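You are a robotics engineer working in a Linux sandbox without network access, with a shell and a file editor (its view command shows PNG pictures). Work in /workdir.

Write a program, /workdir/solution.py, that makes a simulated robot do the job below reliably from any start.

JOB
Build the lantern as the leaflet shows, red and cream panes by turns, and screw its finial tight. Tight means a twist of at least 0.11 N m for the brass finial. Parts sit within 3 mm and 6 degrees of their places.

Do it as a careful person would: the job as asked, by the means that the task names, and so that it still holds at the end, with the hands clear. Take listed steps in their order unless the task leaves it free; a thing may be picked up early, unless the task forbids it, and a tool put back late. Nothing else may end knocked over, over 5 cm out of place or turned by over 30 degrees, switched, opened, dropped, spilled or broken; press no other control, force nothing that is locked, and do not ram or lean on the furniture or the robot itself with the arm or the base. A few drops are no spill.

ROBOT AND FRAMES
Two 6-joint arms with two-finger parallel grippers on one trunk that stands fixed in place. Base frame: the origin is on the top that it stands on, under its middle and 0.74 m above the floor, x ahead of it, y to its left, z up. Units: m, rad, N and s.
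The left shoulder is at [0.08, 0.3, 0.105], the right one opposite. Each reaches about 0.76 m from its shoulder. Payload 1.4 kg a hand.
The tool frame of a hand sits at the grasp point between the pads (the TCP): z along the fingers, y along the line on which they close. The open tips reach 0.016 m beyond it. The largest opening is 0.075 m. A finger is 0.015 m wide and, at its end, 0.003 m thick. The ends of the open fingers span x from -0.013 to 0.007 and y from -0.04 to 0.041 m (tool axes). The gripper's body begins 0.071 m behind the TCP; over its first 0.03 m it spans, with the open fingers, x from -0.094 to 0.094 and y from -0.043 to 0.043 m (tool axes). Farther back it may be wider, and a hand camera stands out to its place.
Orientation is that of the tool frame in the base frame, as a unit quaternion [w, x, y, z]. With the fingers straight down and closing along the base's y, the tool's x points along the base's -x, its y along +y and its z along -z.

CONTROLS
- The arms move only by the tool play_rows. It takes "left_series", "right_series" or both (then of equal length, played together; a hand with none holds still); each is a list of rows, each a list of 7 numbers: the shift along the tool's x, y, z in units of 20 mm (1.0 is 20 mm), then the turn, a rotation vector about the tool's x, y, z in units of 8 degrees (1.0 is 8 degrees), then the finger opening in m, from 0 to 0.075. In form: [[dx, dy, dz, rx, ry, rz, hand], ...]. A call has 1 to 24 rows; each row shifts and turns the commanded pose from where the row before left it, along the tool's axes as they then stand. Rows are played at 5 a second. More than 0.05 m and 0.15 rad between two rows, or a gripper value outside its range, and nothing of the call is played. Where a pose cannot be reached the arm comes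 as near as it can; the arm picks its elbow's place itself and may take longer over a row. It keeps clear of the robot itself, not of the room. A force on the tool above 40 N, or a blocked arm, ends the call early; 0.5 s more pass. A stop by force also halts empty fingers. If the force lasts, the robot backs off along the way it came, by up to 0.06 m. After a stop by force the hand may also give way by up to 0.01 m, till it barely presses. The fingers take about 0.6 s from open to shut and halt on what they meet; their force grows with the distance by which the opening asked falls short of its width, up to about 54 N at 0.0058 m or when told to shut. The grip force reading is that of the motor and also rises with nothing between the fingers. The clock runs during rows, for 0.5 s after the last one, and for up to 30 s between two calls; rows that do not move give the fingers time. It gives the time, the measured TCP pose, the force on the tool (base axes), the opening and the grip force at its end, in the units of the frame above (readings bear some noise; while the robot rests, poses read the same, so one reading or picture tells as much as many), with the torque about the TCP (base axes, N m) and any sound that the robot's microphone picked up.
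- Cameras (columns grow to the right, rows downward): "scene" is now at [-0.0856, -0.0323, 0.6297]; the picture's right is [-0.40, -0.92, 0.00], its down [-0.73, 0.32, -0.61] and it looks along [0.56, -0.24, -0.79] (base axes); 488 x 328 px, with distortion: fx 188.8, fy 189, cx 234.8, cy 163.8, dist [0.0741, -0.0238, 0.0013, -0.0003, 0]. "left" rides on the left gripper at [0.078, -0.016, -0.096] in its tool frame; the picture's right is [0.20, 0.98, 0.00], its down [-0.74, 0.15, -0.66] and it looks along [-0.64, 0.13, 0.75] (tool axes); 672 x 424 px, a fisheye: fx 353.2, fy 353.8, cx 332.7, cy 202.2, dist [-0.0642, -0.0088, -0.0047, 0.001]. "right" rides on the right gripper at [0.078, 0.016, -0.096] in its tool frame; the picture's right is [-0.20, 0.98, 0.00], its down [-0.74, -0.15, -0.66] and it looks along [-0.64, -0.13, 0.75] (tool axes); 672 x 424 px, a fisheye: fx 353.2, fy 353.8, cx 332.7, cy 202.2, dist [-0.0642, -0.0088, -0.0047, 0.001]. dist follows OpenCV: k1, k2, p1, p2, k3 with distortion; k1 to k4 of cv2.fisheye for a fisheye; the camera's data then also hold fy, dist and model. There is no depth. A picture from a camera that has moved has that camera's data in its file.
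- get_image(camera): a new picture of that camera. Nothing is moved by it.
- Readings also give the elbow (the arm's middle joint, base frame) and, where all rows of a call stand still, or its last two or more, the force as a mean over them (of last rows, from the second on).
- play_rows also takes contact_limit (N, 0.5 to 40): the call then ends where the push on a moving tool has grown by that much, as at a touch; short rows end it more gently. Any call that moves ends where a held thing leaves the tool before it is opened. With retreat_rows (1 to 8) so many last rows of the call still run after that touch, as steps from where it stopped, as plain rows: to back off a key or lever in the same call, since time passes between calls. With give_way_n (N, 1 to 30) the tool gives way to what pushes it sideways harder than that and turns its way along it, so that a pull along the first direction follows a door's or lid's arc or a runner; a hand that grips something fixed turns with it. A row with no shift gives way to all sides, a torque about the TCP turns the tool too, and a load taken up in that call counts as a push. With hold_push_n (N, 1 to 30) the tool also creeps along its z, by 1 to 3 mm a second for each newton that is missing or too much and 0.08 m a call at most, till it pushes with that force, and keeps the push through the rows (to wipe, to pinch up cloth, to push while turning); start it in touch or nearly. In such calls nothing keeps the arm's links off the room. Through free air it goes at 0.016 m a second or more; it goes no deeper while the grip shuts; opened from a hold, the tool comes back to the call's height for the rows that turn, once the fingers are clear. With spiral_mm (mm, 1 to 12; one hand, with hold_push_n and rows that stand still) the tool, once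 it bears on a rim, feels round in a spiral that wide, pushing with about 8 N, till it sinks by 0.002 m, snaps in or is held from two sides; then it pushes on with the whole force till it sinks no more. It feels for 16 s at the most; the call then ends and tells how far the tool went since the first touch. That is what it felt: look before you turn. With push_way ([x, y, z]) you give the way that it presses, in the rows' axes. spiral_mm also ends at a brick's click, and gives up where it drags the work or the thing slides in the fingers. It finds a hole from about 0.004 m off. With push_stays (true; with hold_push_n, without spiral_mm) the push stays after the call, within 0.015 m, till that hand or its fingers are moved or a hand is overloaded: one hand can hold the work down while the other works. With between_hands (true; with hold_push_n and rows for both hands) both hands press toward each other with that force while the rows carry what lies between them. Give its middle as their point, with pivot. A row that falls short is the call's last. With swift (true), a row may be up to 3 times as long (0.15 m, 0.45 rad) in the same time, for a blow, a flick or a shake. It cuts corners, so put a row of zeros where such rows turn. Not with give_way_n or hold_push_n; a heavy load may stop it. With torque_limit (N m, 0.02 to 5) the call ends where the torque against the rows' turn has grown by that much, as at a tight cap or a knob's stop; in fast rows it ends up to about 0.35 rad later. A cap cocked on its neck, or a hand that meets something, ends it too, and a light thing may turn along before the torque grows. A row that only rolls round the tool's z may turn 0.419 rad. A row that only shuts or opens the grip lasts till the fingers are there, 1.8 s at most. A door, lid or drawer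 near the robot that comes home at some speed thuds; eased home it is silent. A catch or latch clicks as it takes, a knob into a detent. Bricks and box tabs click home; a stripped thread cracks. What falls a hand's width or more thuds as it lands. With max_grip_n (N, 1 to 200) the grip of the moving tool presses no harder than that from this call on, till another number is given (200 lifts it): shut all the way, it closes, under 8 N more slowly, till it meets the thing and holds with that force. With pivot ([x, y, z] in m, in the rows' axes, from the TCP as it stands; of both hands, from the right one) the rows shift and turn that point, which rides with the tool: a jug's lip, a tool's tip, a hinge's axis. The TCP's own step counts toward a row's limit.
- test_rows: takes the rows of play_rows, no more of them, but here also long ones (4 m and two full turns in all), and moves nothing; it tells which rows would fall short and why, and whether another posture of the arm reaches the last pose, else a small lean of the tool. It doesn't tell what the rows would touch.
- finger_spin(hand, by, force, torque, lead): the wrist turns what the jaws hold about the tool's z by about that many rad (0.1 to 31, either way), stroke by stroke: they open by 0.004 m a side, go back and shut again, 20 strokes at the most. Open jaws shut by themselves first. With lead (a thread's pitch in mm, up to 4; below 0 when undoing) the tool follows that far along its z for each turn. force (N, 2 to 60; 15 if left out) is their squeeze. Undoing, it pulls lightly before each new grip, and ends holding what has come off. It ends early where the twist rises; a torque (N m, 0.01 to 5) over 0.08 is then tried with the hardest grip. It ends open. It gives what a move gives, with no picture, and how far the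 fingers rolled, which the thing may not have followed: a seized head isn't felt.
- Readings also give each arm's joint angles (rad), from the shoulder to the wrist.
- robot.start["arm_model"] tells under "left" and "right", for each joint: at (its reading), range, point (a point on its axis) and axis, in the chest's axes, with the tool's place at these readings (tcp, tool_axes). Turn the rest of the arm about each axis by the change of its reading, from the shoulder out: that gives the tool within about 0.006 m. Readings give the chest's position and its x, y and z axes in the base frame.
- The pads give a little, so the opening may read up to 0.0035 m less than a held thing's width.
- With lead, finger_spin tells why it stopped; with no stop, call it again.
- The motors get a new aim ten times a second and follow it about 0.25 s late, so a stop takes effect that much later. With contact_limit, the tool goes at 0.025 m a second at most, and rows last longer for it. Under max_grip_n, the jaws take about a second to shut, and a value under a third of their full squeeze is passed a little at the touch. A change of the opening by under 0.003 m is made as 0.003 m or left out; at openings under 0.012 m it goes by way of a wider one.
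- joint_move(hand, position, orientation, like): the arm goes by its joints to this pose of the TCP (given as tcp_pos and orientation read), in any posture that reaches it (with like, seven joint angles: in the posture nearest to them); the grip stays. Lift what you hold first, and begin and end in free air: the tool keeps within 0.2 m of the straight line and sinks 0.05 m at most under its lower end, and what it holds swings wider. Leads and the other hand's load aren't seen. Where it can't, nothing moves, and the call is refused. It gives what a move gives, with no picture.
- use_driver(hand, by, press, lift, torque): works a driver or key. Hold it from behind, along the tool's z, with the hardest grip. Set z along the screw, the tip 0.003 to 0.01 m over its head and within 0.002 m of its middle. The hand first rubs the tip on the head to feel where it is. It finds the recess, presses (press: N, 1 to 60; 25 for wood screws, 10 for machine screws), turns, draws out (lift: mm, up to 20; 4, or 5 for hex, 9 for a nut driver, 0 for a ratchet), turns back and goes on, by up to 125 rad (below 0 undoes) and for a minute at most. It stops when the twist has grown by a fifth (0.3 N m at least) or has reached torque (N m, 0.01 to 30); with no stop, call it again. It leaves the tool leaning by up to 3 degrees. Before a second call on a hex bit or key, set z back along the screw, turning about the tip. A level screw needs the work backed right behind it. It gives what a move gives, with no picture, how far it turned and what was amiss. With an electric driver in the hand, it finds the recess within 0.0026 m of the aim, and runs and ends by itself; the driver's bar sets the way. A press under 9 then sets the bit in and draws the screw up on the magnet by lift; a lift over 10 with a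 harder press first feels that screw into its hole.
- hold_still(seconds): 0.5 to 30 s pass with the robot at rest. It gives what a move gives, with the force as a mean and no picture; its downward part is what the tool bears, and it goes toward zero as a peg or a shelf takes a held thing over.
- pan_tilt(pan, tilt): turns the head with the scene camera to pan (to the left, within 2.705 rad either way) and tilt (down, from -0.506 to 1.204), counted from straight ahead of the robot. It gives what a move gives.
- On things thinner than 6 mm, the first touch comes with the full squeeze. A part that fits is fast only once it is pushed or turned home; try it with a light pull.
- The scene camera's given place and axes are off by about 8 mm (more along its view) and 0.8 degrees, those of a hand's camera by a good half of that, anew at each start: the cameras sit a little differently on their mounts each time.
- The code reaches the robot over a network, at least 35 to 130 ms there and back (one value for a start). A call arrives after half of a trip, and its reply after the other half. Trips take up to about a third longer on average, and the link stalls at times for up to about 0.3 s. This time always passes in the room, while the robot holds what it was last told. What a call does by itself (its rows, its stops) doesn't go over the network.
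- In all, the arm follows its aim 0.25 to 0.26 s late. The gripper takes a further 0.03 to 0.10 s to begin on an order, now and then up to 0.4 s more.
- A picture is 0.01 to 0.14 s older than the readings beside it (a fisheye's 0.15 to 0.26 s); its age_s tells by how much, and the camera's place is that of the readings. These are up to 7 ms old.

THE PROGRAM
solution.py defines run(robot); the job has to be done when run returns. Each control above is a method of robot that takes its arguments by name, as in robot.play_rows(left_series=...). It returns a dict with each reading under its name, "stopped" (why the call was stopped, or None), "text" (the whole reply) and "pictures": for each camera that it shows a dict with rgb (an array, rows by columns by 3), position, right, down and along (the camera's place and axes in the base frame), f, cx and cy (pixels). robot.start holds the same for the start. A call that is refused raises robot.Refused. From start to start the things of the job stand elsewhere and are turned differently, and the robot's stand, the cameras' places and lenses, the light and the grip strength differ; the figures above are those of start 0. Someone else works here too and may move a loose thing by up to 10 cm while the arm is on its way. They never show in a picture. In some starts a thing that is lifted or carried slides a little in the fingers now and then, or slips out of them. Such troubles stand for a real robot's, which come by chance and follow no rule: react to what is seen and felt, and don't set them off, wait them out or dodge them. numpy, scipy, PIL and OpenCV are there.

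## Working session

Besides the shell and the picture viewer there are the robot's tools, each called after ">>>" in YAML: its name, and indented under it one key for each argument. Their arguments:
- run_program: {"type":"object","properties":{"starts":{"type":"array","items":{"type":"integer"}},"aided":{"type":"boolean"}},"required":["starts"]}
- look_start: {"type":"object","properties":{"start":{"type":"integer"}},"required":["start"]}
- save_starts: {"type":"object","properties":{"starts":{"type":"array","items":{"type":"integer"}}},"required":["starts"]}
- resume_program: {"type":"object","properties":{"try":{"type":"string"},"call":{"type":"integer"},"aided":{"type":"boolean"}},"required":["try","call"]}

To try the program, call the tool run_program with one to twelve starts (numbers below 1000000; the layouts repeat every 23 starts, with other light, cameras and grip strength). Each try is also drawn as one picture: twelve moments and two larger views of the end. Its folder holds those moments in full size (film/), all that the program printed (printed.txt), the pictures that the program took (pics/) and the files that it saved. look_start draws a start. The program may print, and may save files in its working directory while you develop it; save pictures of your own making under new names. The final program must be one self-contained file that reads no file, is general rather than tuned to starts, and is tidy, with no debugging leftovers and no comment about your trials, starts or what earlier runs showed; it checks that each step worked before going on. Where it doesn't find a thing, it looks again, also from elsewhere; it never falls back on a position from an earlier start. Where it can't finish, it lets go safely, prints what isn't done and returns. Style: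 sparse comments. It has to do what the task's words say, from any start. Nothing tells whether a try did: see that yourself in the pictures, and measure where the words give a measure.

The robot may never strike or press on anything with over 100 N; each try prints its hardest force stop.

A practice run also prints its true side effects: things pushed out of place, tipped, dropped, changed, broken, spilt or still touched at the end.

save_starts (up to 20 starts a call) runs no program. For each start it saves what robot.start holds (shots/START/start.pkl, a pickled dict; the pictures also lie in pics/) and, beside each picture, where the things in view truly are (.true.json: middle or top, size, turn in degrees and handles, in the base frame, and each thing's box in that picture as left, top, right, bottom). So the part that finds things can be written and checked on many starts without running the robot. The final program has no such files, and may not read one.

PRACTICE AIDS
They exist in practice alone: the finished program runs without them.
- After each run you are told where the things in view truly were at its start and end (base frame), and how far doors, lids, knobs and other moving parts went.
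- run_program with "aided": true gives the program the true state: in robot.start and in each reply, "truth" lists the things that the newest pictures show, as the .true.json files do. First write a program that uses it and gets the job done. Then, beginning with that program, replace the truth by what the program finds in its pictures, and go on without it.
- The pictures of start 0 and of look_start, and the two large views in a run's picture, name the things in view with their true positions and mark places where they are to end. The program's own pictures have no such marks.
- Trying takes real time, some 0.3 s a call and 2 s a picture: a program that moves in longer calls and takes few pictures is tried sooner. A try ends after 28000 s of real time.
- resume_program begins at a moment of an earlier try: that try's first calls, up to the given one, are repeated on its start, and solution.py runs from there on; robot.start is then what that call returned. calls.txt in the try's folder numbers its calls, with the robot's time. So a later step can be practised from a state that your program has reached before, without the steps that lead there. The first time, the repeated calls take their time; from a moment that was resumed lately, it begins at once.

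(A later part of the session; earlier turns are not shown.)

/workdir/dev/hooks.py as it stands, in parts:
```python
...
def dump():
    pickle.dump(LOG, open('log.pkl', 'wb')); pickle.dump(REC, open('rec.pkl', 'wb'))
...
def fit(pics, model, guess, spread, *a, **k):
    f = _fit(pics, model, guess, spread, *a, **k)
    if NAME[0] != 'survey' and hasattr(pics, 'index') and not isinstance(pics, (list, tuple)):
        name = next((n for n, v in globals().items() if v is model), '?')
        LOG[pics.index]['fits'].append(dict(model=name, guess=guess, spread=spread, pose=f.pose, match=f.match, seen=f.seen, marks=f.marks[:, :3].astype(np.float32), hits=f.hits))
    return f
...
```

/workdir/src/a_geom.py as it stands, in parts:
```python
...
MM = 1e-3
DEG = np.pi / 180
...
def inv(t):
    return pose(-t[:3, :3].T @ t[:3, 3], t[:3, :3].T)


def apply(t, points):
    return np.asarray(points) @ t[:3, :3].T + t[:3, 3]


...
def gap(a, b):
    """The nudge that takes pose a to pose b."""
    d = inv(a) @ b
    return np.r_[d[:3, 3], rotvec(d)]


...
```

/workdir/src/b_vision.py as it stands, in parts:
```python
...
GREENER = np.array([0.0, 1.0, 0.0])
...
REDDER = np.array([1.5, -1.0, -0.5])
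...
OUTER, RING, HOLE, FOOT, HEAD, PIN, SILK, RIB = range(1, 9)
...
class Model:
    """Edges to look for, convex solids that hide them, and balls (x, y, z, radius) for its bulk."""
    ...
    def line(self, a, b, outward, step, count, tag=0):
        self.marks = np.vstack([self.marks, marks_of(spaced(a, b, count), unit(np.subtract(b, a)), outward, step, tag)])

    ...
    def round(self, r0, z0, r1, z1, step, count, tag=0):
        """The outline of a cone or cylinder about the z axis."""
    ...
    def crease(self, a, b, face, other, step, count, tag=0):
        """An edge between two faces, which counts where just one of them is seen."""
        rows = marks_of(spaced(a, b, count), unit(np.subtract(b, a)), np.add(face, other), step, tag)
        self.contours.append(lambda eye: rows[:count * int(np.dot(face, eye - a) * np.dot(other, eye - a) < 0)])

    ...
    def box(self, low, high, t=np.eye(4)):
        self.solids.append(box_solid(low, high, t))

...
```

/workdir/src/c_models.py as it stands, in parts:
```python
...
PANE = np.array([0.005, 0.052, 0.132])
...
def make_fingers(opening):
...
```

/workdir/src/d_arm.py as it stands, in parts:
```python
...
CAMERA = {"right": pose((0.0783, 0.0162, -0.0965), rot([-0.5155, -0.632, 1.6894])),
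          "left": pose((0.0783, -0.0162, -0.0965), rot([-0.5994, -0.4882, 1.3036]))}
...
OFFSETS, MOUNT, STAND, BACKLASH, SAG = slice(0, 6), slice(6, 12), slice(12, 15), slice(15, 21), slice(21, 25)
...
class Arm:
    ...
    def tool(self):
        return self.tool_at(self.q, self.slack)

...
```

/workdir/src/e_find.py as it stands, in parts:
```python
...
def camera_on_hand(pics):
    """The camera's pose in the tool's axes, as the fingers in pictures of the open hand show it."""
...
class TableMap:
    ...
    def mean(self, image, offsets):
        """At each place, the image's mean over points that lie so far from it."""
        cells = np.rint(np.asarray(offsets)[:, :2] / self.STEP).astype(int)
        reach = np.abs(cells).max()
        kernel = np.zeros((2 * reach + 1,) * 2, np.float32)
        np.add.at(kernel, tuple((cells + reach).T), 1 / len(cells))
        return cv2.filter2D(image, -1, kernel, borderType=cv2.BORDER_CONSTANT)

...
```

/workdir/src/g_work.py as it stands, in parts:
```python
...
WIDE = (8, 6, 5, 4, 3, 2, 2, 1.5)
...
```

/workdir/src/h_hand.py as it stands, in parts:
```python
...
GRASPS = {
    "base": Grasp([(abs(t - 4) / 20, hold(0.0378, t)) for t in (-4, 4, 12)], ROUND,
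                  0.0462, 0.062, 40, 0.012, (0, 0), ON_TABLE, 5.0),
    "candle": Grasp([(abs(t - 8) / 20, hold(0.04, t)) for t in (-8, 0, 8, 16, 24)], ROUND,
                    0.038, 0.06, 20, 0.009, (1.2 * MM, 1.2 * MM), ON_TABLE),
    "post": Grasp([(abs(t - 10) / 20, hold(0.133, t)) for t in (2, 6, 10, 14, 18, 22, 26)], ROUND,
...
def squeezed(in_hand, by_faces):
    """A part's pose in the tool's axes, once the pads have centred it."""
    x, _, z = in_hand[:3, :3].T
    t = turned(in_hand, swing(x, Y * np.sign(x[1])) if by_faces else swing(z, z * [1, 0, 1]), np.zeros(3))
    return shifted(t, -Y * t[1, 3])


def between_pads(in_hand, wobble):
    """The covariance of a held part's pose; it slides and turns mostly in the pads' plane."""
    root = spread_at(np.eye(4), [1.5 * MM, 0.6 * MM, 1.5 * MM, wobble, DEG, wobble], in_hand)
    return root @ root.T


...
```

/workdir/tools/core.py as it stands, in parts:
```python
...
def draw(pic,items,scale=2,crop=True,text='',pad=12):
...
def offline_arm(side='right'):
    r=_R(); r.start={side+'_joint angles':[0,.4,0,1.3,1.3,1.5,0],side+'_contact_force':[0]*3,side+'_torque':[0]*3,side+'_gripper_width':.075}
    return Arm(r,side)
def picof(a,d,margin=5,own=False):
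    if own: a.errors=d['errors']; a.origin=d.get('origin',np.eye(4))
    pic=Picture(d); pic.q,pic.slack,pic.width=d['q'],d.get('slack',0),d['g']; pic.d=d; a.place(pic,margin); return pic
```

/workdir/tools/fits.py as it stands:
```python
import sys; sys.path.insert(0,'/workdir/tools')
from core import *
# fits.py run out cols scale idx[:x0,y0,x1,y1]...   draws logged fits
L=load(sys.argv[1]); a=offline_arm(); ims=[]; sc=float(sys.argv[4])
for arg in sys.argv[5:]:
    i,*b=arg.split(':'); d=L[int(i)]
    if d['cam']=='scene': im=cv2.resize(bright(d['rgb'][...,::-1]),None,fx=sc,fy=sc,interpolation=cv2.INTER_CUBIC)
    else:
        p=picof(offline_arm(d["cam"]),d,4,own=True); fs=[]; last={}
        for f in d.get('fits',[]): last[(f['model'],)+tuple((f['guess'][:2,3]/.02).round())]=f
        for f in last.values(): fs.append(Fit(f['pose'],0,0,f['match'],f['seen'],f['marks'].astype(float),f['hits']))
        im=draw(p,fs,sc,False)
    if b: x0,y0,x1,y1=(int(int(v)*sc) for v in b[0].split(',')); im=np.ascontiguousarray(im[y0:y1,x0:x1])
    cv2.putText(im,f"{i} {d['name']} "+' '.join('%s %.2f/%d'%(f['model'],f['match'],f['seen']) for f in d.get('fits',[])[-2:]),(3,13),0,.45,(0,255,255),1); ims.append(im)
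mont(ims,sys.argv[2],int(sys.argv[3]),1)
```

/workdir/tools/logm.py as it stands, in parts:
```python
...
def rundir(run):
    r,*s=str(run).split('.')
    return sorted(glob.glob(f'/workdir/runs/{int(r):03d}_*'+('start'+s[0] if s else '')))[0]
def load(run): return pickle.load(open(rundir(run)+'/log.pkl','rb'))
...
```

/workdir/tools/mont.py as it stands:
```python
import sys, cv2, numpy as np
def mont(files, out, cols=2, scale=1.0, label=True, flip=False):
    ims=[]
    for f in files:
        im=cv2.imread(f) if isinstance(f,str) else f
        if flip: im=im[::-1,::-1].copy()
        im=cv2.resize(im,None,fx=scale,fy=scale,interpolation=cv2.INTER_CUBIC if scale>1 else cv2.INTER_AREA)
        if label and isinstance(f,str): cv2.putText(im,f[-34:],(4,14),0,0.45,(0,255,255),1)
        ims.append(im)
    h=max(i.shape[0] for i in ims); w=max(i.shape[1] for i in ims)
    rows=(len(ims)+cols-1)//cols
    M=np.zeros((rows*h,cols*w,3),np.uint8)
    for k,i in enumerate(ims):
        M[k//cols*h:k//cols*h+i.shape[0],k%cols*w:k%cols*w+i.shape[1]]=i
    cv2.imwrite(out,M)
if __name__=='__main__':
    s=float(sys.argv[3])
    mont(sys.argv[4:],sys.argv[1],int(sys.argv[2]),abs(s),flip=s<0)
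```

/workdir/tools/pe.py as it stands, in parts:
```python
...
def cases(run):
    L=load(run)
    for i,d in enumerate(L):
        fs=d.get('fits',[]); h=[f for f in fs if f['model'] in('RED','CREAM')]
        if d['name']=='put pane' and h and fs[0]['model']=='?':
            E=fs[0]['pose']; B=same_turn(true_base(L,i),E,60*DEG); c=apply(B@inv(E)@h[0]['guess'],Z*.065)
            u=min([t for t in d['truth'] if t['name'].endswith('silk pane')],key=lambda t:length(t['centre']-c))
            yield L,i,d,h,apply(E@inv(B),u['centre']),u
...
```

```bash
cd /workdir && python3 tools/pe.py 034.11 034.5 034.7 034.3; cat tools/logm.py; ls -la runs/034_start11 | head -40; df -h /workdir | tail -1
```

```text
034.11 66 RED pre [-0.5  3.1 -0.8] post [-0.1 -0.1 -1.9] tilt 0 pre lean 0.2 -1.0
034.11 71 RED pre [-0.4  2.6  0.5] post [0.  1.  0.3] tilt 0 pre lean 0.2 -1.0
034.11 76 RED pre [ 0.   1.8 -0.6] post [ 0.4 -0.1 -1.3] tilt 0 pre lean 0.3 -1.0
034.11 81 CRE pre [-0.6 -0.3  1.3] post [-0.1 -1.2  1.4] tilt 0 pre lean 0.3 -1.0
034.11 86 CRE pre [-0.3  0.1  0.5] post [-0.3 -1.4 -0.1] tilt 0 pre lean 0.1 -1.0
034.11 91 CRE pre [-0.2 -0.   0.9] post [-0.2 -2.5 -0. ] tilt 0 pre lean 0.3 -1.0
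034.5 66 RED pre [-0.7  3.2  0.8] post [-0.3 -0.2 -0.2] tilt 0 pre lean 0.2 -1.0
034.5 71 RED pre [-0.2  1.8  0.3] post [ 0.2 -0.6  0.4] tilt 0 pre lean 0.2 -1.0
034.5 76 RED pre [-0.5  1.3 -0.4] post [-0.3 -0.4 -0.7] tilt 0 pre lean 0.5 -1.0
034.5 81 CRE pre [-0.  -1.2  1.3] post [ 0.2 -2.   1.6] tilt 0 pre lean 0.4 -1.0
034.5 86 CRE pre [-0.  -0.3  2.4] post [-0.3 -0.6  2.2] tilt 0 pre lean 0.1 -1.0
034.5 91 CRE pre [-0.5 -0.3  1.2] post [-0.4 -2.   1.1] tilt 1 pre lean 0.4 -1.0
034.7 66 RED pre [-0.3  2.7 -0.1] post [ 0.  -0.6 -1. ] tilt 0 pre lean 0.3 -1.0
034.7 71 RED pre [-0.2  1.9 -0.5] post [ 0.3 -0.7 -0.3] tilt 0 pre lean 0.3 -1.0
034.7 76 RED pre [-0.1  2.6  0.3] post [ 0.2 -0.8 -0.6] tilt 0 pre lean 0.2 -1.0
034.7 81 CRE pre [-0.5 -1.4  1.3] post [-0.1 -2.1  1.9] tilt 1 pre lean 0.3 -1.0
034.7 86 CRE pre [-0.8  0.   1.1] post [-0.9 -0.5  0.8] tilt 0 pre lean 0.3 -1.0
034.7 91 CRE pre [-0.2  0.6  0.7] post [-0.1 -2.5 -0.5] tilt 0 pre lean 0.2 -1.0
034.3 66 RED pre [-0.6  2.8 -0.5] post [-0.3 -0.5 -1.4] tilt 0 pre lean 0.2 -1.0
034.3 71 RED pre [-0.1  2.3  0.6] post [ 0.4 -0.1  0.3] tilt 0 pre lean 0.1 -1.0
034.3 76 RED pre [0.7 3.7 0.1] post [ 1.   1.3 -0.7] tilt 0 pre lean 0.3 -1.0
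034.3 81 CRE pre [-0.  -0.4  0.5] post [ 0.2 -1.3  0.9] tilt 0 pre lean 0.1 -1.0
034.3 86 CRE pre [ 0.  -0.6  1.4] post [ 0.2 -1.   1.2] tilt 0 pre lean 0.2 -1.0
034.3 91 CRE pre [ 0.1 -0.9  1.5] post [ 0.4 -0.8  1.7] tilt 0 pre lean 0.2 -1.0
import sys,pickle,glob,cv2,numpy as np
sys.path.insert(0,'/workdir/tools')
from mont import mont
# logm.py run[.start] out cols scale idx[:x0,y0,x1,y1]...
def rundir(run):
    r,*s=str(run).split('.')
    return sorted(glob.glob(f'/workdir/runs/{int(r):03d}_*'+('start'+s[0] if s else '')))[0]
def load(run): return pickle.load(open(rundir(run)+'/log.pkl','rb'))
def bright(im): return (np.clip(im/255*1.3,0,1)**0.75*255).astype(np.uint8)
if __name__=='__main__':
    L=load(sys.argv[1]); ims=[]
    idx=sys.argv[5:] or [str(i) for i in range(len(L))]
    for a in idx:
        i,*b=a.split(':'); d=L[int(i)]
        im=bright(d['rgb'][...,::-1])
        if d['cam']!='scene': im=im[::-1,::-1]
        if b: x0,y0,x1,y1=map(int,b[0].split(',')); im=im[y0:y1,x0:x1]
        im=cv2.resize(im,None,fx=float(sys.argv[4]),fy=float(sys.argv[4]),interpolation=cv2.INTER_CUBIC if float(sys.argv[4])>1 else cv2.INTER_AREA)
        cv2.putText(im,f"{i} {d['name']}",(4,14),0,0.5,(0,255,255),1); ims.append(im)
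    mont(ims,sys.argv[2],int(sys.argv[3]),1)
total 105464
drwxr-xr-x  4 agent agent      4096 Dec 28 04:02 .
drwxr-xr-x 45 agent agent      4096 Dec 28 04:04 ..
-rw-r--r--  1 agent agent     29905 Jan  1  1970 calls.txt
drwxr-xr-x  2 agent agent      4096 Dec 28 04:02 film
-rw-r--r--  1 agent agent   1387781 Jan  1  1970 film.png
-rw-r--r--  1 agent agent 105676879 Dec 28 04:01 log.pkl
drwxr-xr-x  2 agent agent     12288 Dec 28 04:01 pics
-rw-r--r--  1 agent agent        21 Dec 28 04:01 printed.txt
-rw-r--r--  1 agent agent    571554 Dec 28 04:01 rec.pkl
-rw-r--r--  1 agent agent     95630 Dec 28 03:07 solution.py
-rw-r--r--  1 agent agent      5370 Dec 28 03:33 state_c1030.pkl
-rw-r--r--  1 agent agent      5363 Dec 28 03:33 state_c1050.pkl
-rw-r--r--  1 agent agent      5364 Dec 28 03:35 state_c1079.pkl
-rw-r--r--  1 agent agent      5364 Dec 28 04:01 state_c1321.pkl
-rw-r--r--  1 agent agent      5371 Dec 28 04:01 state_c1326.pkl
-rw-r--r--  1 agent agent      5357 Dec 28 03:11 state_c170.pkl
-rw-r--r--  1 agent agent      5357 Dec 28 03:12 state_c190.pkl
-rw-r--r--  1 agent agent      5358 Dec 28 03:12 state_c225.pkl
-rw-r--r--  1 agent agent      5359 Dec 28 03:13 state_c259.pkl
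-rw-r--r--  1 agent agent      5360 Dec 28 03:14 state_c293.pkl
-rw-r--r--  1 agent agent      5361 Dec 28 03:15 state_c334.pkl
-rw-r--r--  1 agent agent      5362 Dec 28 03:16 state_c370.pkl
-rw-r--r--  1 agent agent      5363 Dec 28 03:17 state_c402.pkl
-rw-r--r--  1 agent agent      5197 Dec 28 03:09 state_c43.pkl
-rw-r--r--  1 agent agent      5364 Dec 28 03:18 state_c441.pkl
-rw-r--r--  1 agent agent      5365 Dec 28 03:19 state_c481.pkl
-rw-r--r--  1 agent agent      5366 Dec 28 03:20 state_c525.pkl
-rw-r--r--  1 agent agent      5367 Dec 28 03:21 state_c562.pkl
-rw-r--r--  1 agent agent      5368 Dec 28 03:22 state_c605.pkl
-rw-r--r--  1 agent agent      5369 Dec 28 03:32 state_c990.pkl
-rw-r--r--  1 agent agent     16844 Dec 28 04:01 trace.txt
/dev/vda        252G  3.5G   78G   5% /
```

```bash
cd /workdir && python3 tools/fits.py 034.11 /workdir/view/a.png 2 1.4 69 70 79 80
```

```text
(no output)
```

View /workdir/view/a.png

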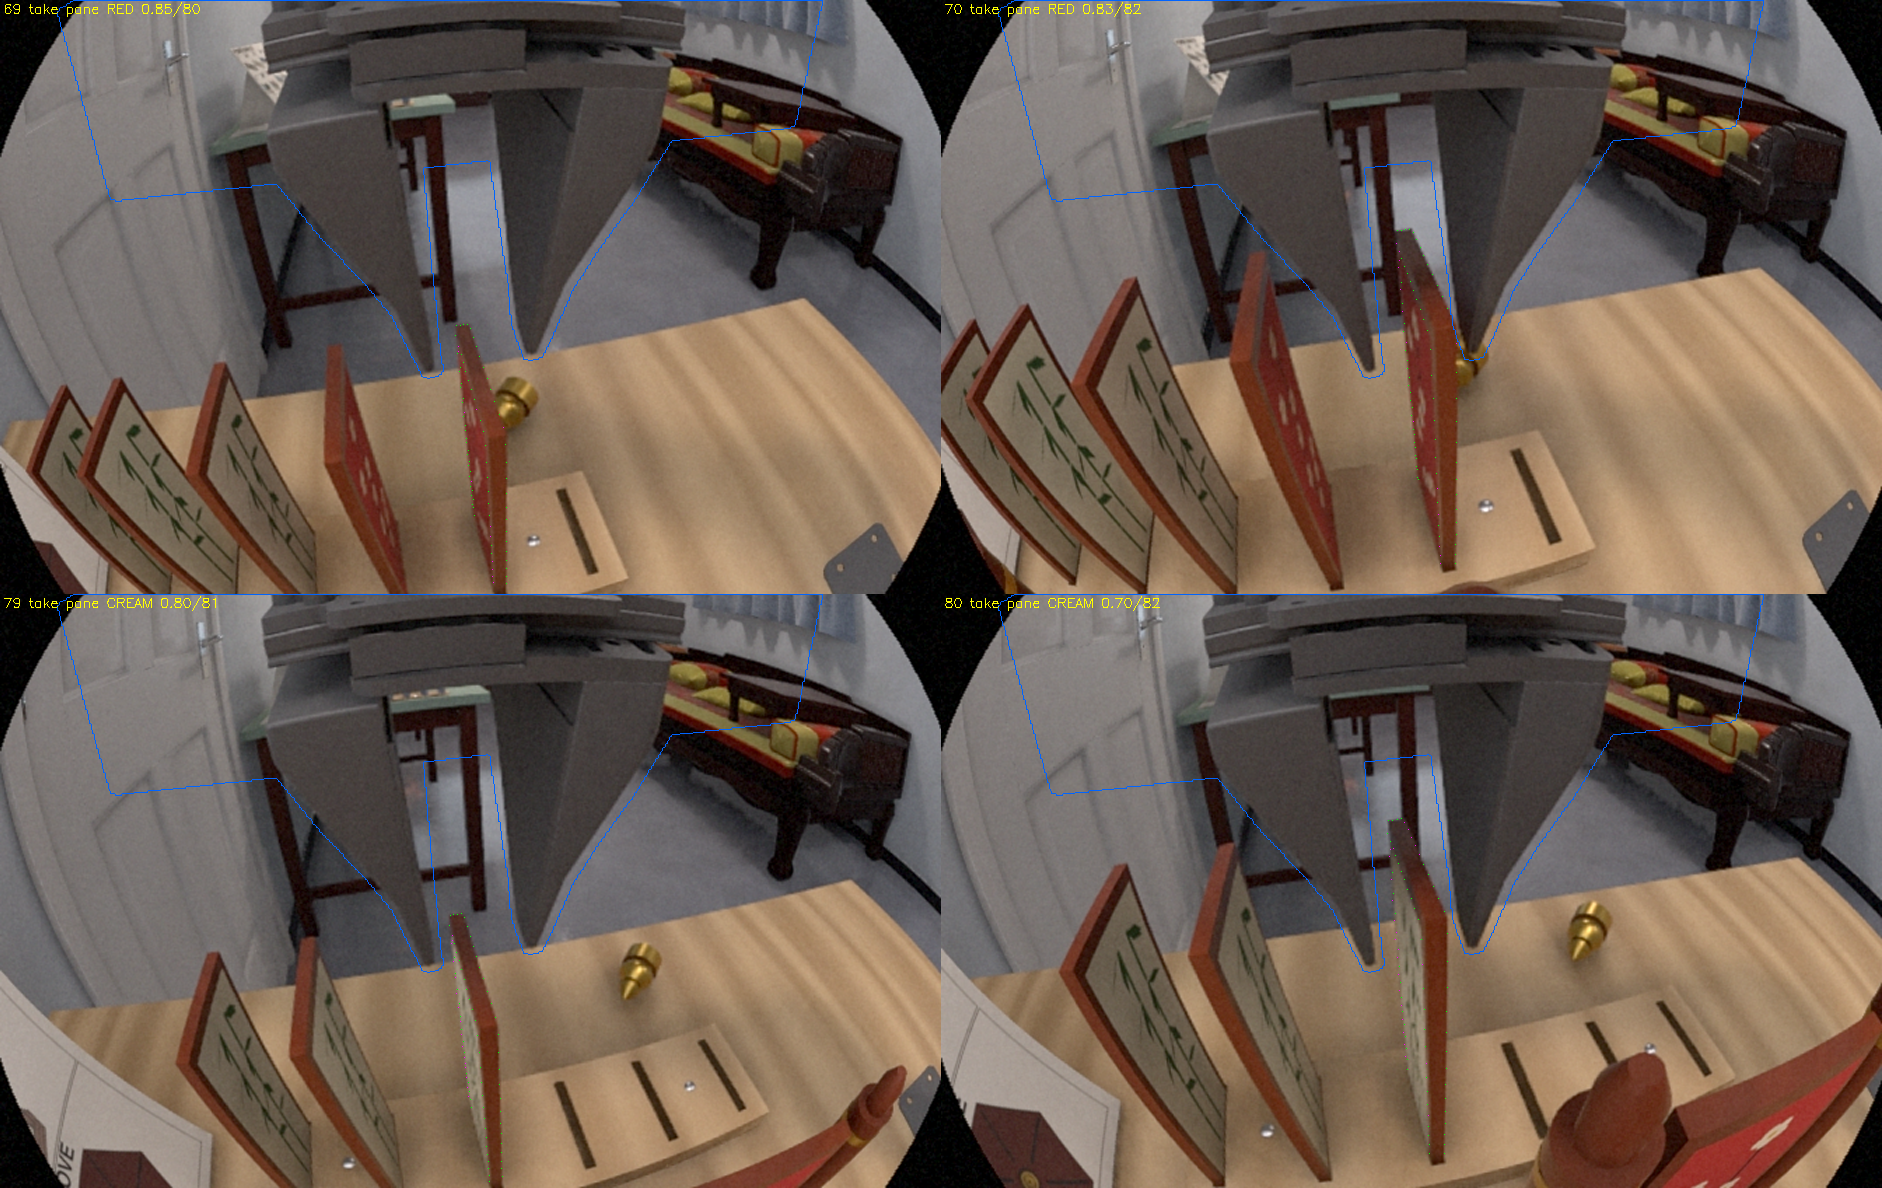

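```bash
cd /workdir && python3 tools/fits.py 034.11 /workdir/view/a.png 2 4 70:190,150,400,424 80:190,150,400,424
```

```text
(no output)
```

View /workdir/view/a.png

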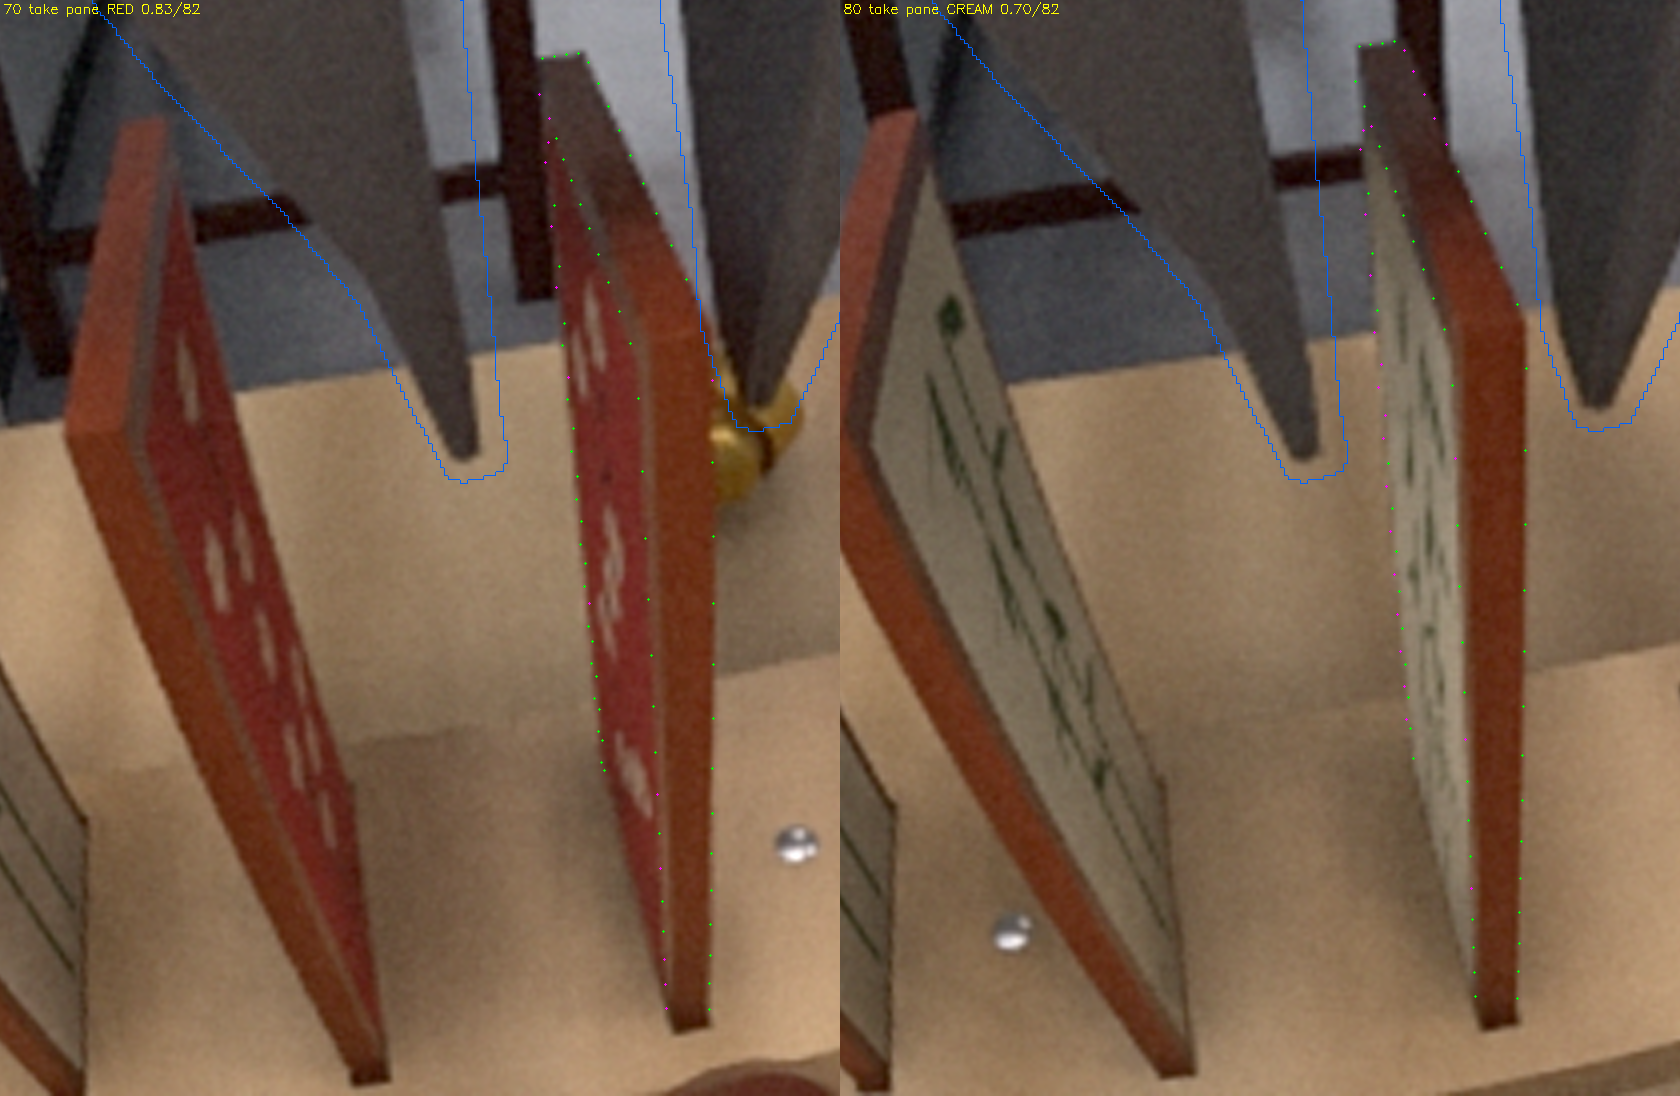

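```bash
cd /workdir && cat > tools/pm.py <<'E'
import sys; sys.path.insert(0,'/workdir/tools')
from pe import *
C=[]
for run in ['034.11','034.5','034.7','034.3']:
    for L,i,d,h,c,u in cases(run):
        p=picof(offline_arm(),d,4,own=True); d0=L[i-1]; f0=d0['fits'][-1]; p0=picof(offline_arm(),d0,4,own=True)
        s=-np.sign(h[0]['guess'][:3,1]@p.tool[:3,0])
        for q in (p,p0): q.d=None
        C.append(dict(run=run,i=i,name=h[0]['model'],p=p,p0=p0,f0=f0,h=h,c=c,s=s,u=u))
    del L
pickle.dump(C,open('/workdir/view/panecases.pkl','wb'))
E
python3 tools/pm.py; ls -la view/panecases.pkl
cat > tools/pm2.py <<'E'
import sys; sys.path.insert(0,'/workdir/tools')
from core import *
C=pickle.load(open('/workdir/view/panecases.pkl','rb'))
def mk(to_silk,frame,rise,near=True,far=True,crease=True):
    m = Model()
    x, y, z = PANE[0] / 2, PANE[1] / 2, PANE[2]
    m.box((-x, -y, 0), (x, y, z))
    for s, w in itertools.product((-1, 1), repeat=2):
        end = z * (w > 0)
        m.crease((s * x, w * y, 0), (s * x, w * y, z), s * X, w * Y, GREENER, 16)
        m.crease((s * x, -y, end), (s * x, y, end), s * X, w * Z, GREENER, 10)
        m.crease((-x, s * y, end), (x, s * y, end), s * Y, w * Z, GREENER, 4)
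        if to_silk is not None:
            inner, end = y - frame, end - w * frame
            m.line((s * (x+rise), w * inner, frame), (s * (x+rise), w * inner, z - frame), -w * Y, to_silk, 16, SILK)
            m.line((s * (x+rise), -inner, end), (s * (x+rise), inner, end), -w * Z, to_silk, 10, SILK)
    return m
def ev(models,verbose=False):
    out={'RED':[],'CREAM':[]}
    for c in C:
        m=models[c['name']]; f=fit(c['p0'],m,c['f0']['guess'],GRASPS['pane'].spread,WIDE)
        ih=squeezed(inv(c['p0'].tool)@f.pose,True); ih0=squeezed(inv(c['p0'].tool)@c['f0']['pose'],True)
        t=c['h'][0]['guess']@inv(ih0)@ih; ih=inv(c['p'].tool)@t
        g=fit(c['p'],m,t,between_pads(ih,.03*DEG),WIDE); g=fit(c['p'],m,t,between_pads(ih,.2*DEG),(1.5,1.5),(),g.pose)
        e=[(apply(inv(a),c['c'])-Z*.066)*[c['s'],c['s'],1]/MM for a in (t,g.pose)]
        out[c['name']].append(np.r_[e[0],e[1],f.match,g.match])
    return ' | '.join('%s pre %s±%s post %s±%s m %s'%(k[:3],np.mean(v,0)[1:3].round(1),np.std(v,0)[1:3].round(1),np.mean(v,0)[4:6].round(1),np.std(v,0)[4:6].round(1),np.mean(v,0)[6:].round(2)) for k,v in out.items())
if __name__=='__main__':
  for frame in (.003,.004):
    for rise in (0,.0002,.0004,.0006):
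        print(frame,rise,ev({'RED':mk(REDDER,frame,rise),'CREAM':mk(GREENER,frame,rise)}))
  print('nosilk',ev({'RED':mk(None,0,0),'CREAM':mk(None,0,0)}))
E
python3 tools/pm2.py
```

```text
-rw-r--r-- 1 agent agent 342085133 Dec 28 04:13 view/panecases.pkl
0.003 0 RED pre [-3.  1.]±[1.5 1. ] post [-3.1  0.9]±[1.4 1.3] m [0.67 0.73] | CRE pre [-3.2  1.4]±[2.2 1.3] post [-2.4  1.6]±[1.  1.7] m [0.54 0.55]
0.003 0.0002 RED pre [-2.3  0.8]±[1.8 0.8] post [-2.7  0.7]±[1.6 1.2] m [0.71 0.74] | CRE pre [-3.9  1.7]±[1.5 1.1] post [-3.2  1.7]±[0.9 1.7] m [0.55 0.54]
0.003 0.0004 RED pre [-1.7  0.7]±[1.9 0.8] post [-1.9  0.6]±[1.3 1.3] m [0.7  0.71] | CRE pre [-4.3  1.8]±[1.3 0.9] post [-3.7  1.8]±[1.2 1.5] m [0.52 0.45]
0.003 0.0006 RED pre [-2.  1.]±[1.6 0.5] post [-2.2  1. ]±[1.  1.1] m [0.71 0.68] | CRE pre [-4.1  1.7]±[1.9 1.2] post [-4.   1.7]±[1.5 1.7] m [0.46 0.44]
0.004 0 RED pre [-2.1  0.6]±[1.7 0.9] post [-2.2  0.5]±[1.2 1.1] m [0.69 0.72] | CRE pre [-3.6  1.6]±[1.7 1.2] post [-2.8  1.7]±[0.6 1.7] m [0.58 0.53]
0.004 0.0002 RED pre [-2.1  0.8]±[1.7 0.8] post [-2.3  0.6]±[1.4 1.2] m [0.77 0.73] | CRE pre [-4.   1.7]±[1.4 1. ] post [-3.2  1.8]±[0.9 1.4] m [0.61 0.49]
0.004 0.0004 RED pre [-2.6  1.2]±[1.6 0.7] post [-2.5  1.1]±[1.2 1.3] m [0.78 0.72] | CRE pre [-4.3  1.8]±[1.6 1.1] post [-3.7  1.8]±[1.3 1.5] m [0.59 0.51]
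0.004 0.0006 RED pre [-4.1  1.9]±[1.2 0.7] post [-2.7  2.1]±[0.8 1.3] m [0.79 0.69] | CRE pre [-4.7  1.9]±[1.4 1. ] post [-4.1  1.9]±[1.6 1.5] m [0.51 0.45]
nosilk RED pre [-2.8  1.2]±[2.  0.8] post [-2.2  1.3]±[1.2 1.2] m [0.88 0.67] | CRE pre [-4.1  1.3]±[2.3 1.4] post [-2.5  1.8]±[1.1 1.6] m [0.49 0.61]
```

```bash
cd /workdir && sed -i "s|f=fit(c\['p0'\],m,c\['f0'\]\['guess'\],GRASPS\['pane'\].spread,WIDE)|f=fit(c['p0'],m,c['f0']['guess'],GRASPS['pane'].spread,WIDE,[box_solid((-.1,-.036,-.003),(.1,.036,.012),c['f0']['guess'])])|; s|Z\*.066|Z*.065|" tools/pm2.py && python3 tools/pm2.py
```

```text
0.003 0 RED pre [ 3.3 -0.3]±[0.9 0.6] post [-0. -1.]±[0.7 0.9] m [0.77 0.7 ] | CRE pre [-0.1  1. ]±[0.6 0.5] post [-1.1  1. ]±[0.9 0.8] m [0.63 0.56]
0.003 0.0002 RED pre [2.3 0.1]±[0.7 0.5] post [-0.5 -0.4]±[0.8 0.9] m [0.82 0.73] | CRE pre [-0.9  1.4]±[0.5 0.5] post [-2.   1.2]±[1.2 0.9] m [0.63 0.52]
0.003 0.0004 RED pre [1.5 0.5]±[0.7 0.4] post [-0.6  0.1]±[0.8 0.8] m [0.83 0.7 ] | CRE pre [-0.9  1.4]±[0.6 0.5] post [-2.4  1.1]±[1.5 0.8] m [0.55 0.44]
0.003 0.0006 RED pre [0.6 1. ]±[0.6 0.4] post [-1.1  0.7]±[0.8 0.8] m [0.8  0.67] | CRE pre [-1.1  1.5]±[0.7 0.6] post [-2.8  1.1]±[1.6 0.9] m [0.47 0.43]
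0.004 0 RED pre [ 2.5 -0. ]±[0.7 0.5] post [-0.1 -0.6]±[0.6 0.7] m [0.85 0.72] | CRE pre [-0.4  1.2]±[0.6 0.5] post [-1.5  1. ]±[0.7 0.8] m [0.67 0.52]
0.004 0.0002 RED pre [1.4 0.5]±[0.6 0.5] post [-0.7  0.1]±[0.7 0.8] m [0.88 0.72] | CRE pre [-0.8  1.4]±[0.6 0.5] post [-2.   1.2]±[1.1 0.8] m [0.67 0.5 ]
0.004 0.0004 RED pre [0.3 1. ]±[0.6 0.5] post [-1.2  0.7]±[0.8 0.9] m [0.86 0.71] | CRE pre [-1.4  1.6]±[0.6 0.5] post [-2.6  1.3]±[1.4 0.7] m [0.61 0.5 ]
0.004 0.0006 RED pre [-0.6  1.5]±[0.7 0.4] post [-1.3  1.3]±[0.7 0.8] m [0.81 0.68] | CRE pre [-2.3  2. ]±[0.8 0.5] post [-3.2  1.7]±[1.7 0.8] m [0.52 0.44]
nosilk RED pre [0.8 0.8]±[0.6 0.5] post [0.1 0.6]±[1.4 0.6] m [0.93 0.64] | CRE pre [-0.5  1.3]±[0.5 0.5] post [-0.8  1.4]±[0.6 0.5] m [0.59 0.65]
```

```bash
cd /workdir && python3 - <<'E'
import sys; sys.path.insert(0,'tools')
from core import *
for run in ['034.3','034.11','034.5','034.7']:
    L=load(run); print(run,[(i,[('%.2f/%d'%(f['match'],f['seen'])) for f in d['fits']][-1:]) for i,d in enumerate(L) if d['cam']=='left'])
    R=pickle.load(open(rundir(run)+'/rec.pkl','rb'))
    r=[x for x in R if x['side']=='left' and x['name']=='steady_roof'][-1]; print(r['g'],r['gf'],r['f'],(r['q']/DEG).round(), r['tool'][:3,3], r['tool'][:3,2])
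E
tail -32 runs/034_start3/trace.txt | cut -c1-200
```

```text
034.3 [(99, []), (100, ['0.53/409']), (101, ['0.56/437']), (102, ['0.55/393']), (103, ['0.54/357']), (104, ['0.50/371'])]
0.0 37.7 [0.  0.6 0.2] [ 52.  10. 143. -67.  74.  91.] [ 0.2816 -0.1165  0.1691] [ 0.3852 -0.9228  0.0092]
034.11 [(102, []), (103, ['0.60/450']), (104, ['0.58/453']), (105, ['0.61/420']), (106, ['0.57/383']), (107, ['0.57/347'])]
0.005 58.2 [-0.1  1.1  0.8] [ 49.  45.  86. -47.  43.  92.] [ 0.3386 -0.2429  0.1719] [-0.1233 -0.9923  0.012 ]
034.5 [(100, []), (101, ['0.55/449']), (102, ['0.55/435']), (103, ['0.53/407']), (104, ['0.54/365']), (105, ['0.45/368'])]
0.0047 56.4 [ 0.4 -0.8  0.1] [ 55.  10. 145. -69.  81.  92.] [ 0.2683 -0.1031  0.1725] [ 0.4366 -0.8995  0.0129]
034.7 [(101, []), (102, ['0.57/466']), (103, ['0.59/429']), (104, ['0.55/402']), (105, ['0.60/363']), (106, ['0.53/353'])]
0.0048 54.1 [ 0.4 -0.3  0.8] [ 50.  19. 133. -65.  68.  91.] [ 0.2917 -0.1363  0.1699] [ 0.2922 -0.9563  0.0068]
  see 105 [ 0.  -0.  -0.7 -0.5 -0.4  0. ] 0.82/62 true-est [ 2.4  2.2 -0.6] tilt 90/89.3
  see 106 [-0.3 -0.5 -1.2 -0.1 -0.  -0. ] 0.78/63 true-est [ 1.9  1.  -0.8] tilt 90/89.2
  held 107 [-0.1  0.2  0.1  0.1 -0.4  0. ] 0.80/35 used true-est [ 1.3  0.4 -1.2] tilt 90/88.9
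  taken  0.0236 26.2
 PUT t817 c638
  roof 108 [-0.3 -0.4  0.2  0.1  0.1 -0.3] 0.66/172
  held 108 [-0.3  0.2  0.1  0.  -0.1  0. ] 0.79/33 kept true-est [ 0.8  0.4 -0.5] tilt 0/0.3
  roof 109 [-0.2 -0.1 -0.1  0.2 -0.  -0. ] 0.67/180
  lower [0.3 1.9 8. ] -> [ 0.2 -2.   0.3] True F -0.1 t833 c652
  roof 110 [-0.5 -1.1  0.1  0.2  0.2 -0.3] 0.85/112
  DONE  true-est [ 1.4  1.2 -0.1] tilt 0/0.1
  roof 111 [-0.3 -0.7  1.   0.2 -0.1 -0.1] 0.75/181
  gap 6.3 0.64/61 [([0.321, -0.198, 0.238], 179.0, 0), ([0.321, -0.198, 0.187], -98.0, 0)] t844 c660
  roof 112 [ 3.2  0.7  1.4  0.2  0.  -7.7] 0.75/183
  gap 5.3 0.81/62 [([0.323, -0.195, 0.237], -178.0, 0), ([0.323, -0.195, 0.188], -105.0, 0)] t907 c688
  roof 113 [ 1.8  1.9  1.4  0.1  0.1 -8. ] 0.75/190
  gap 4.4 0.81/62 [([0.321, -0.195, 0.236], -177.0, 0), ([0.321, -0.195, 0.188], -106.0, 0)] t973 c717
  roof 114 [ 0.9  2.1  1.6  0.1  0.1 -7.7] 0.76/190
  gap 3.4 0.82/62 [([0.32, -0.195, 0.235], -178.0, 0), ([0.32, -0.195, 0.188], -105.0, 0)] t1047 c754
  roof 115 [-0.7 -0.6  0.7 -0.   0.2 -0.9] 0.80/181
  gap 2.1 0.67/63 [([0.32, -0.198, 0.234], -172.0, 0), ([0.32, -0.198, 0.187], -98.0, 0)] t1120 c790
  roof 116 [ 1.8  2.4  1.3  0.   0.2 -8.4] 0.73/186
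  gap 1.3 0.59/64 [([0.321, -0.194, 0.233], -178.0, 0), ([0.321, -0.194, 0.188], -106.0, 0)] t1188 c820
  roof 117 [  4.8   0.5   1.3   0.   -0.1 -12.5] 0.72/181
  gap 0.2 0.61/62 [([0.324, -0.195, 0.232], -177.0, 0), ([0.324, -0.195, 0.188], -110.0, 0)] t1290 c866
   [screw_finial 1308.0] stopped in row 16 (right hand): the torque grew by the amount asked; the commanded pose is now the measured one
  stroke (54, -42, 0.5) True t1311 c877
  roof 118 [  1.5   4.5   0.8  -0.1   0.  -18.7] 0.71/187
  gap 0.4 0.56/61 [([0.321, -0.192, 0.232], 161.0, 0), ([0.321, -0.193, 0.188], -116.0, 0)] t1312 c879
   [screw_finial 1323.2] stopped in row 16 (right hand): the torque grew by the amount asked; the commanded pose is now the measured one
  stroke (54, -42, 0.5) True t1326 c888
base [0.32, -0.198] 82.0 | po1 [  0 -14   1] 12 | pa5 [-3 -1  0] 4 | po0 [  2 -11   0] 9 | pa4 [-4 -1  0] 4 | pa3 [ 4 -5  2] 7 | po2 [ -3 -14   1] 13 | pa0 [-4 -3  1] 4 | po3 [ -6 -11   1] 11 | pa1 [-
```

```bash
cd /workdir && python3 tools/fits.py 034.3 /workdir/view/a.png 2 1.4 100 102 103 104
```

```text
(no output)
```

View /workdir/view/a.png

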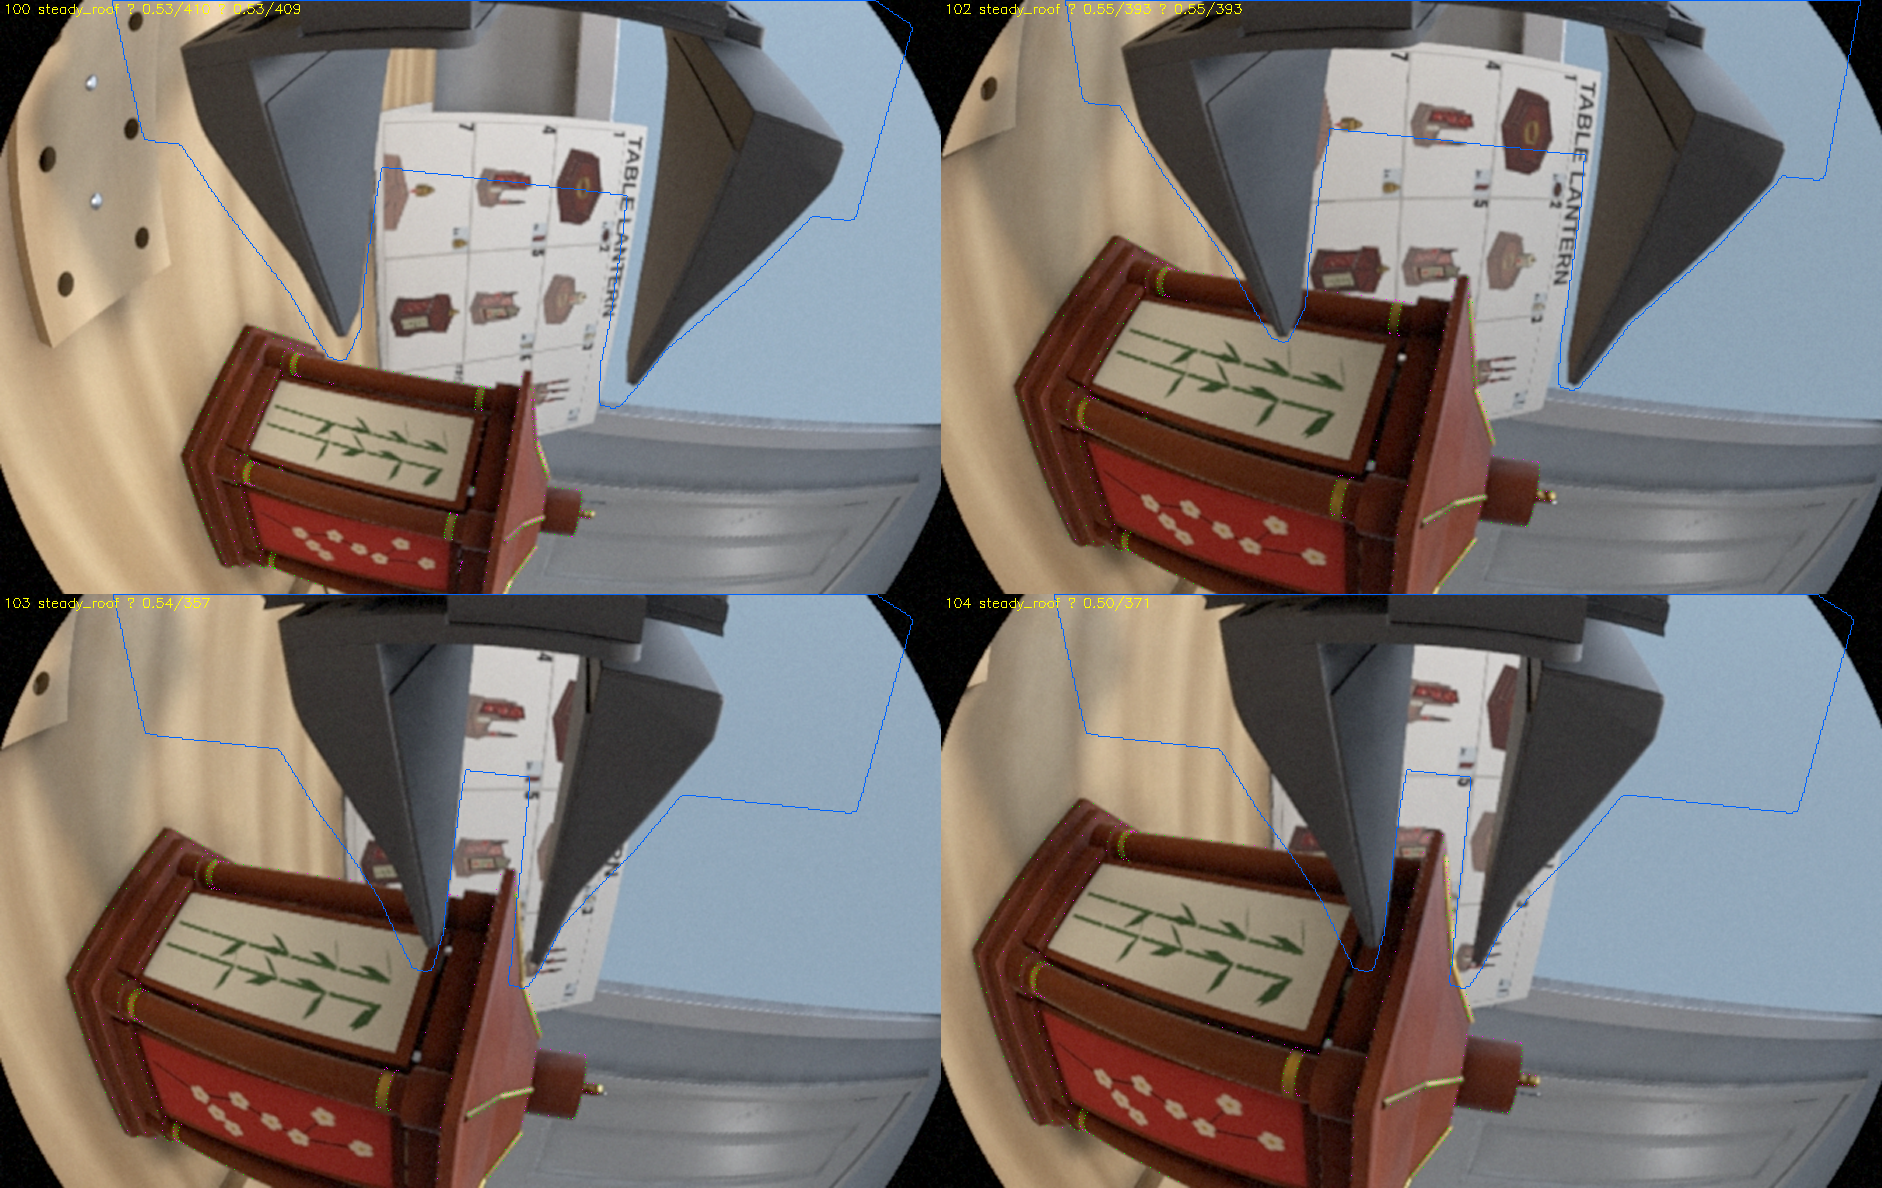

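```bash
cd /workdir && cat > tools/lf.py <<'E'
import sys; sys.path.insert(0,'/workdir/tools')
from core import *
six=lambda d:np.round(np.asarray(d)/np.r_[[MM]*3,[DEG]*3],1)
ims=[]
for run in ['034.3','034.11','034.5','034.7']:
    L=load(run); D=[d for d in L if d['cam']=='left']; del L
    for n in (2,3,4):
        a=offline_arm('left'); pics=[picof(a,d,4,own=True) for d in D[:n]]
        r=camera_on_hand(pics); print(run,n,[six(gap(CAMERA['left'],x)) for x in r],'used',six(D[n]['errors'][MOUNT]))
    if r:
        p=copy.copy(pics[0]); p.pose=r[0]; p.blind=p.blind*0; ims.append(draw(p,[(make_fingers(p.width),np.eye(4))],1.5,False))
mont(ims,'/workdir/view/a.png',2,1)
E
python3 tools/lf.py
```

```text
034.3 2 [array([ 2.7, -6.7,  7.8, -0.4,  0.3,  0.1])] used [ 2.6 -6.4  7.5 -0.2  0.1  0.1]
034.3 3 [array([ 2.4, -6.7,  7.9, -0.4,  0.4,  0.1])] used [ 2.4 -6.4  7.6 -0.2  0.2  0. ]
034.3 4 [array([-0.1, -0.3,  0.1, -0.2,  0.2,  0.1])] used [ 0.1 -0.2  0.1 -0.1  0.1  0. ]
034.11 2 [array([-2.9, -5.3, -6.1, -0.1,  0.2, -0.1])] used [-2.7 -5.1 -5.9 -0.1  0.2  0. ]
034.11 3 [array([-3.1, -5.3, -6.1, -0.1,  0.3, -0.1])] used [-3.  -5.1 -5.9 -0.1  0.1 -0. ]
034.11 4 [array([-0.1, -0.1, -0.3,  0. ,  0.1, -0.1])] used [-0.2 -0.1 -0.3 -0.  -0.  -0.1]
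034.5 2 [array([-2.5, -2.6, -1.2, -0.7,  0.3,  0.4])] used [-2.4 -2.5 -1.2 -0.4  0.1  0.2]
034.5 3 [array([-2.6, -2.6, -1.2, -0.7,  0.4,  0.4])] used [-2.5 -2.5 -1.2 -0.4  0.2  0.2]
034.5 4 [array([ 0.6, -0.3, -0.2, -0.5, -0.1,  0.4])] used [ 0.6 -0.3 -0.2 -0.3 -0.1  0.3]
034.7 2 [array([ 1.3,  0.3, -2.5, -0.6,  0.5,  0.3])] used [ 1.3  0.3 -2.4 -0.3  0.3  0.2]
034.7 3 [array([ 1.2,  0.3, -2.5, -0.6,  0.5,  0.3])] used [ 1.2  0.3 -2.4 -0.4  0.3  0.2]
034.7 4 [array([ 1.7,  0.4, -2.7, -0.6,  0.3,  0.4])] used [ 1.7  0.4 -2.6 -0.3  0.2  0.2]
```

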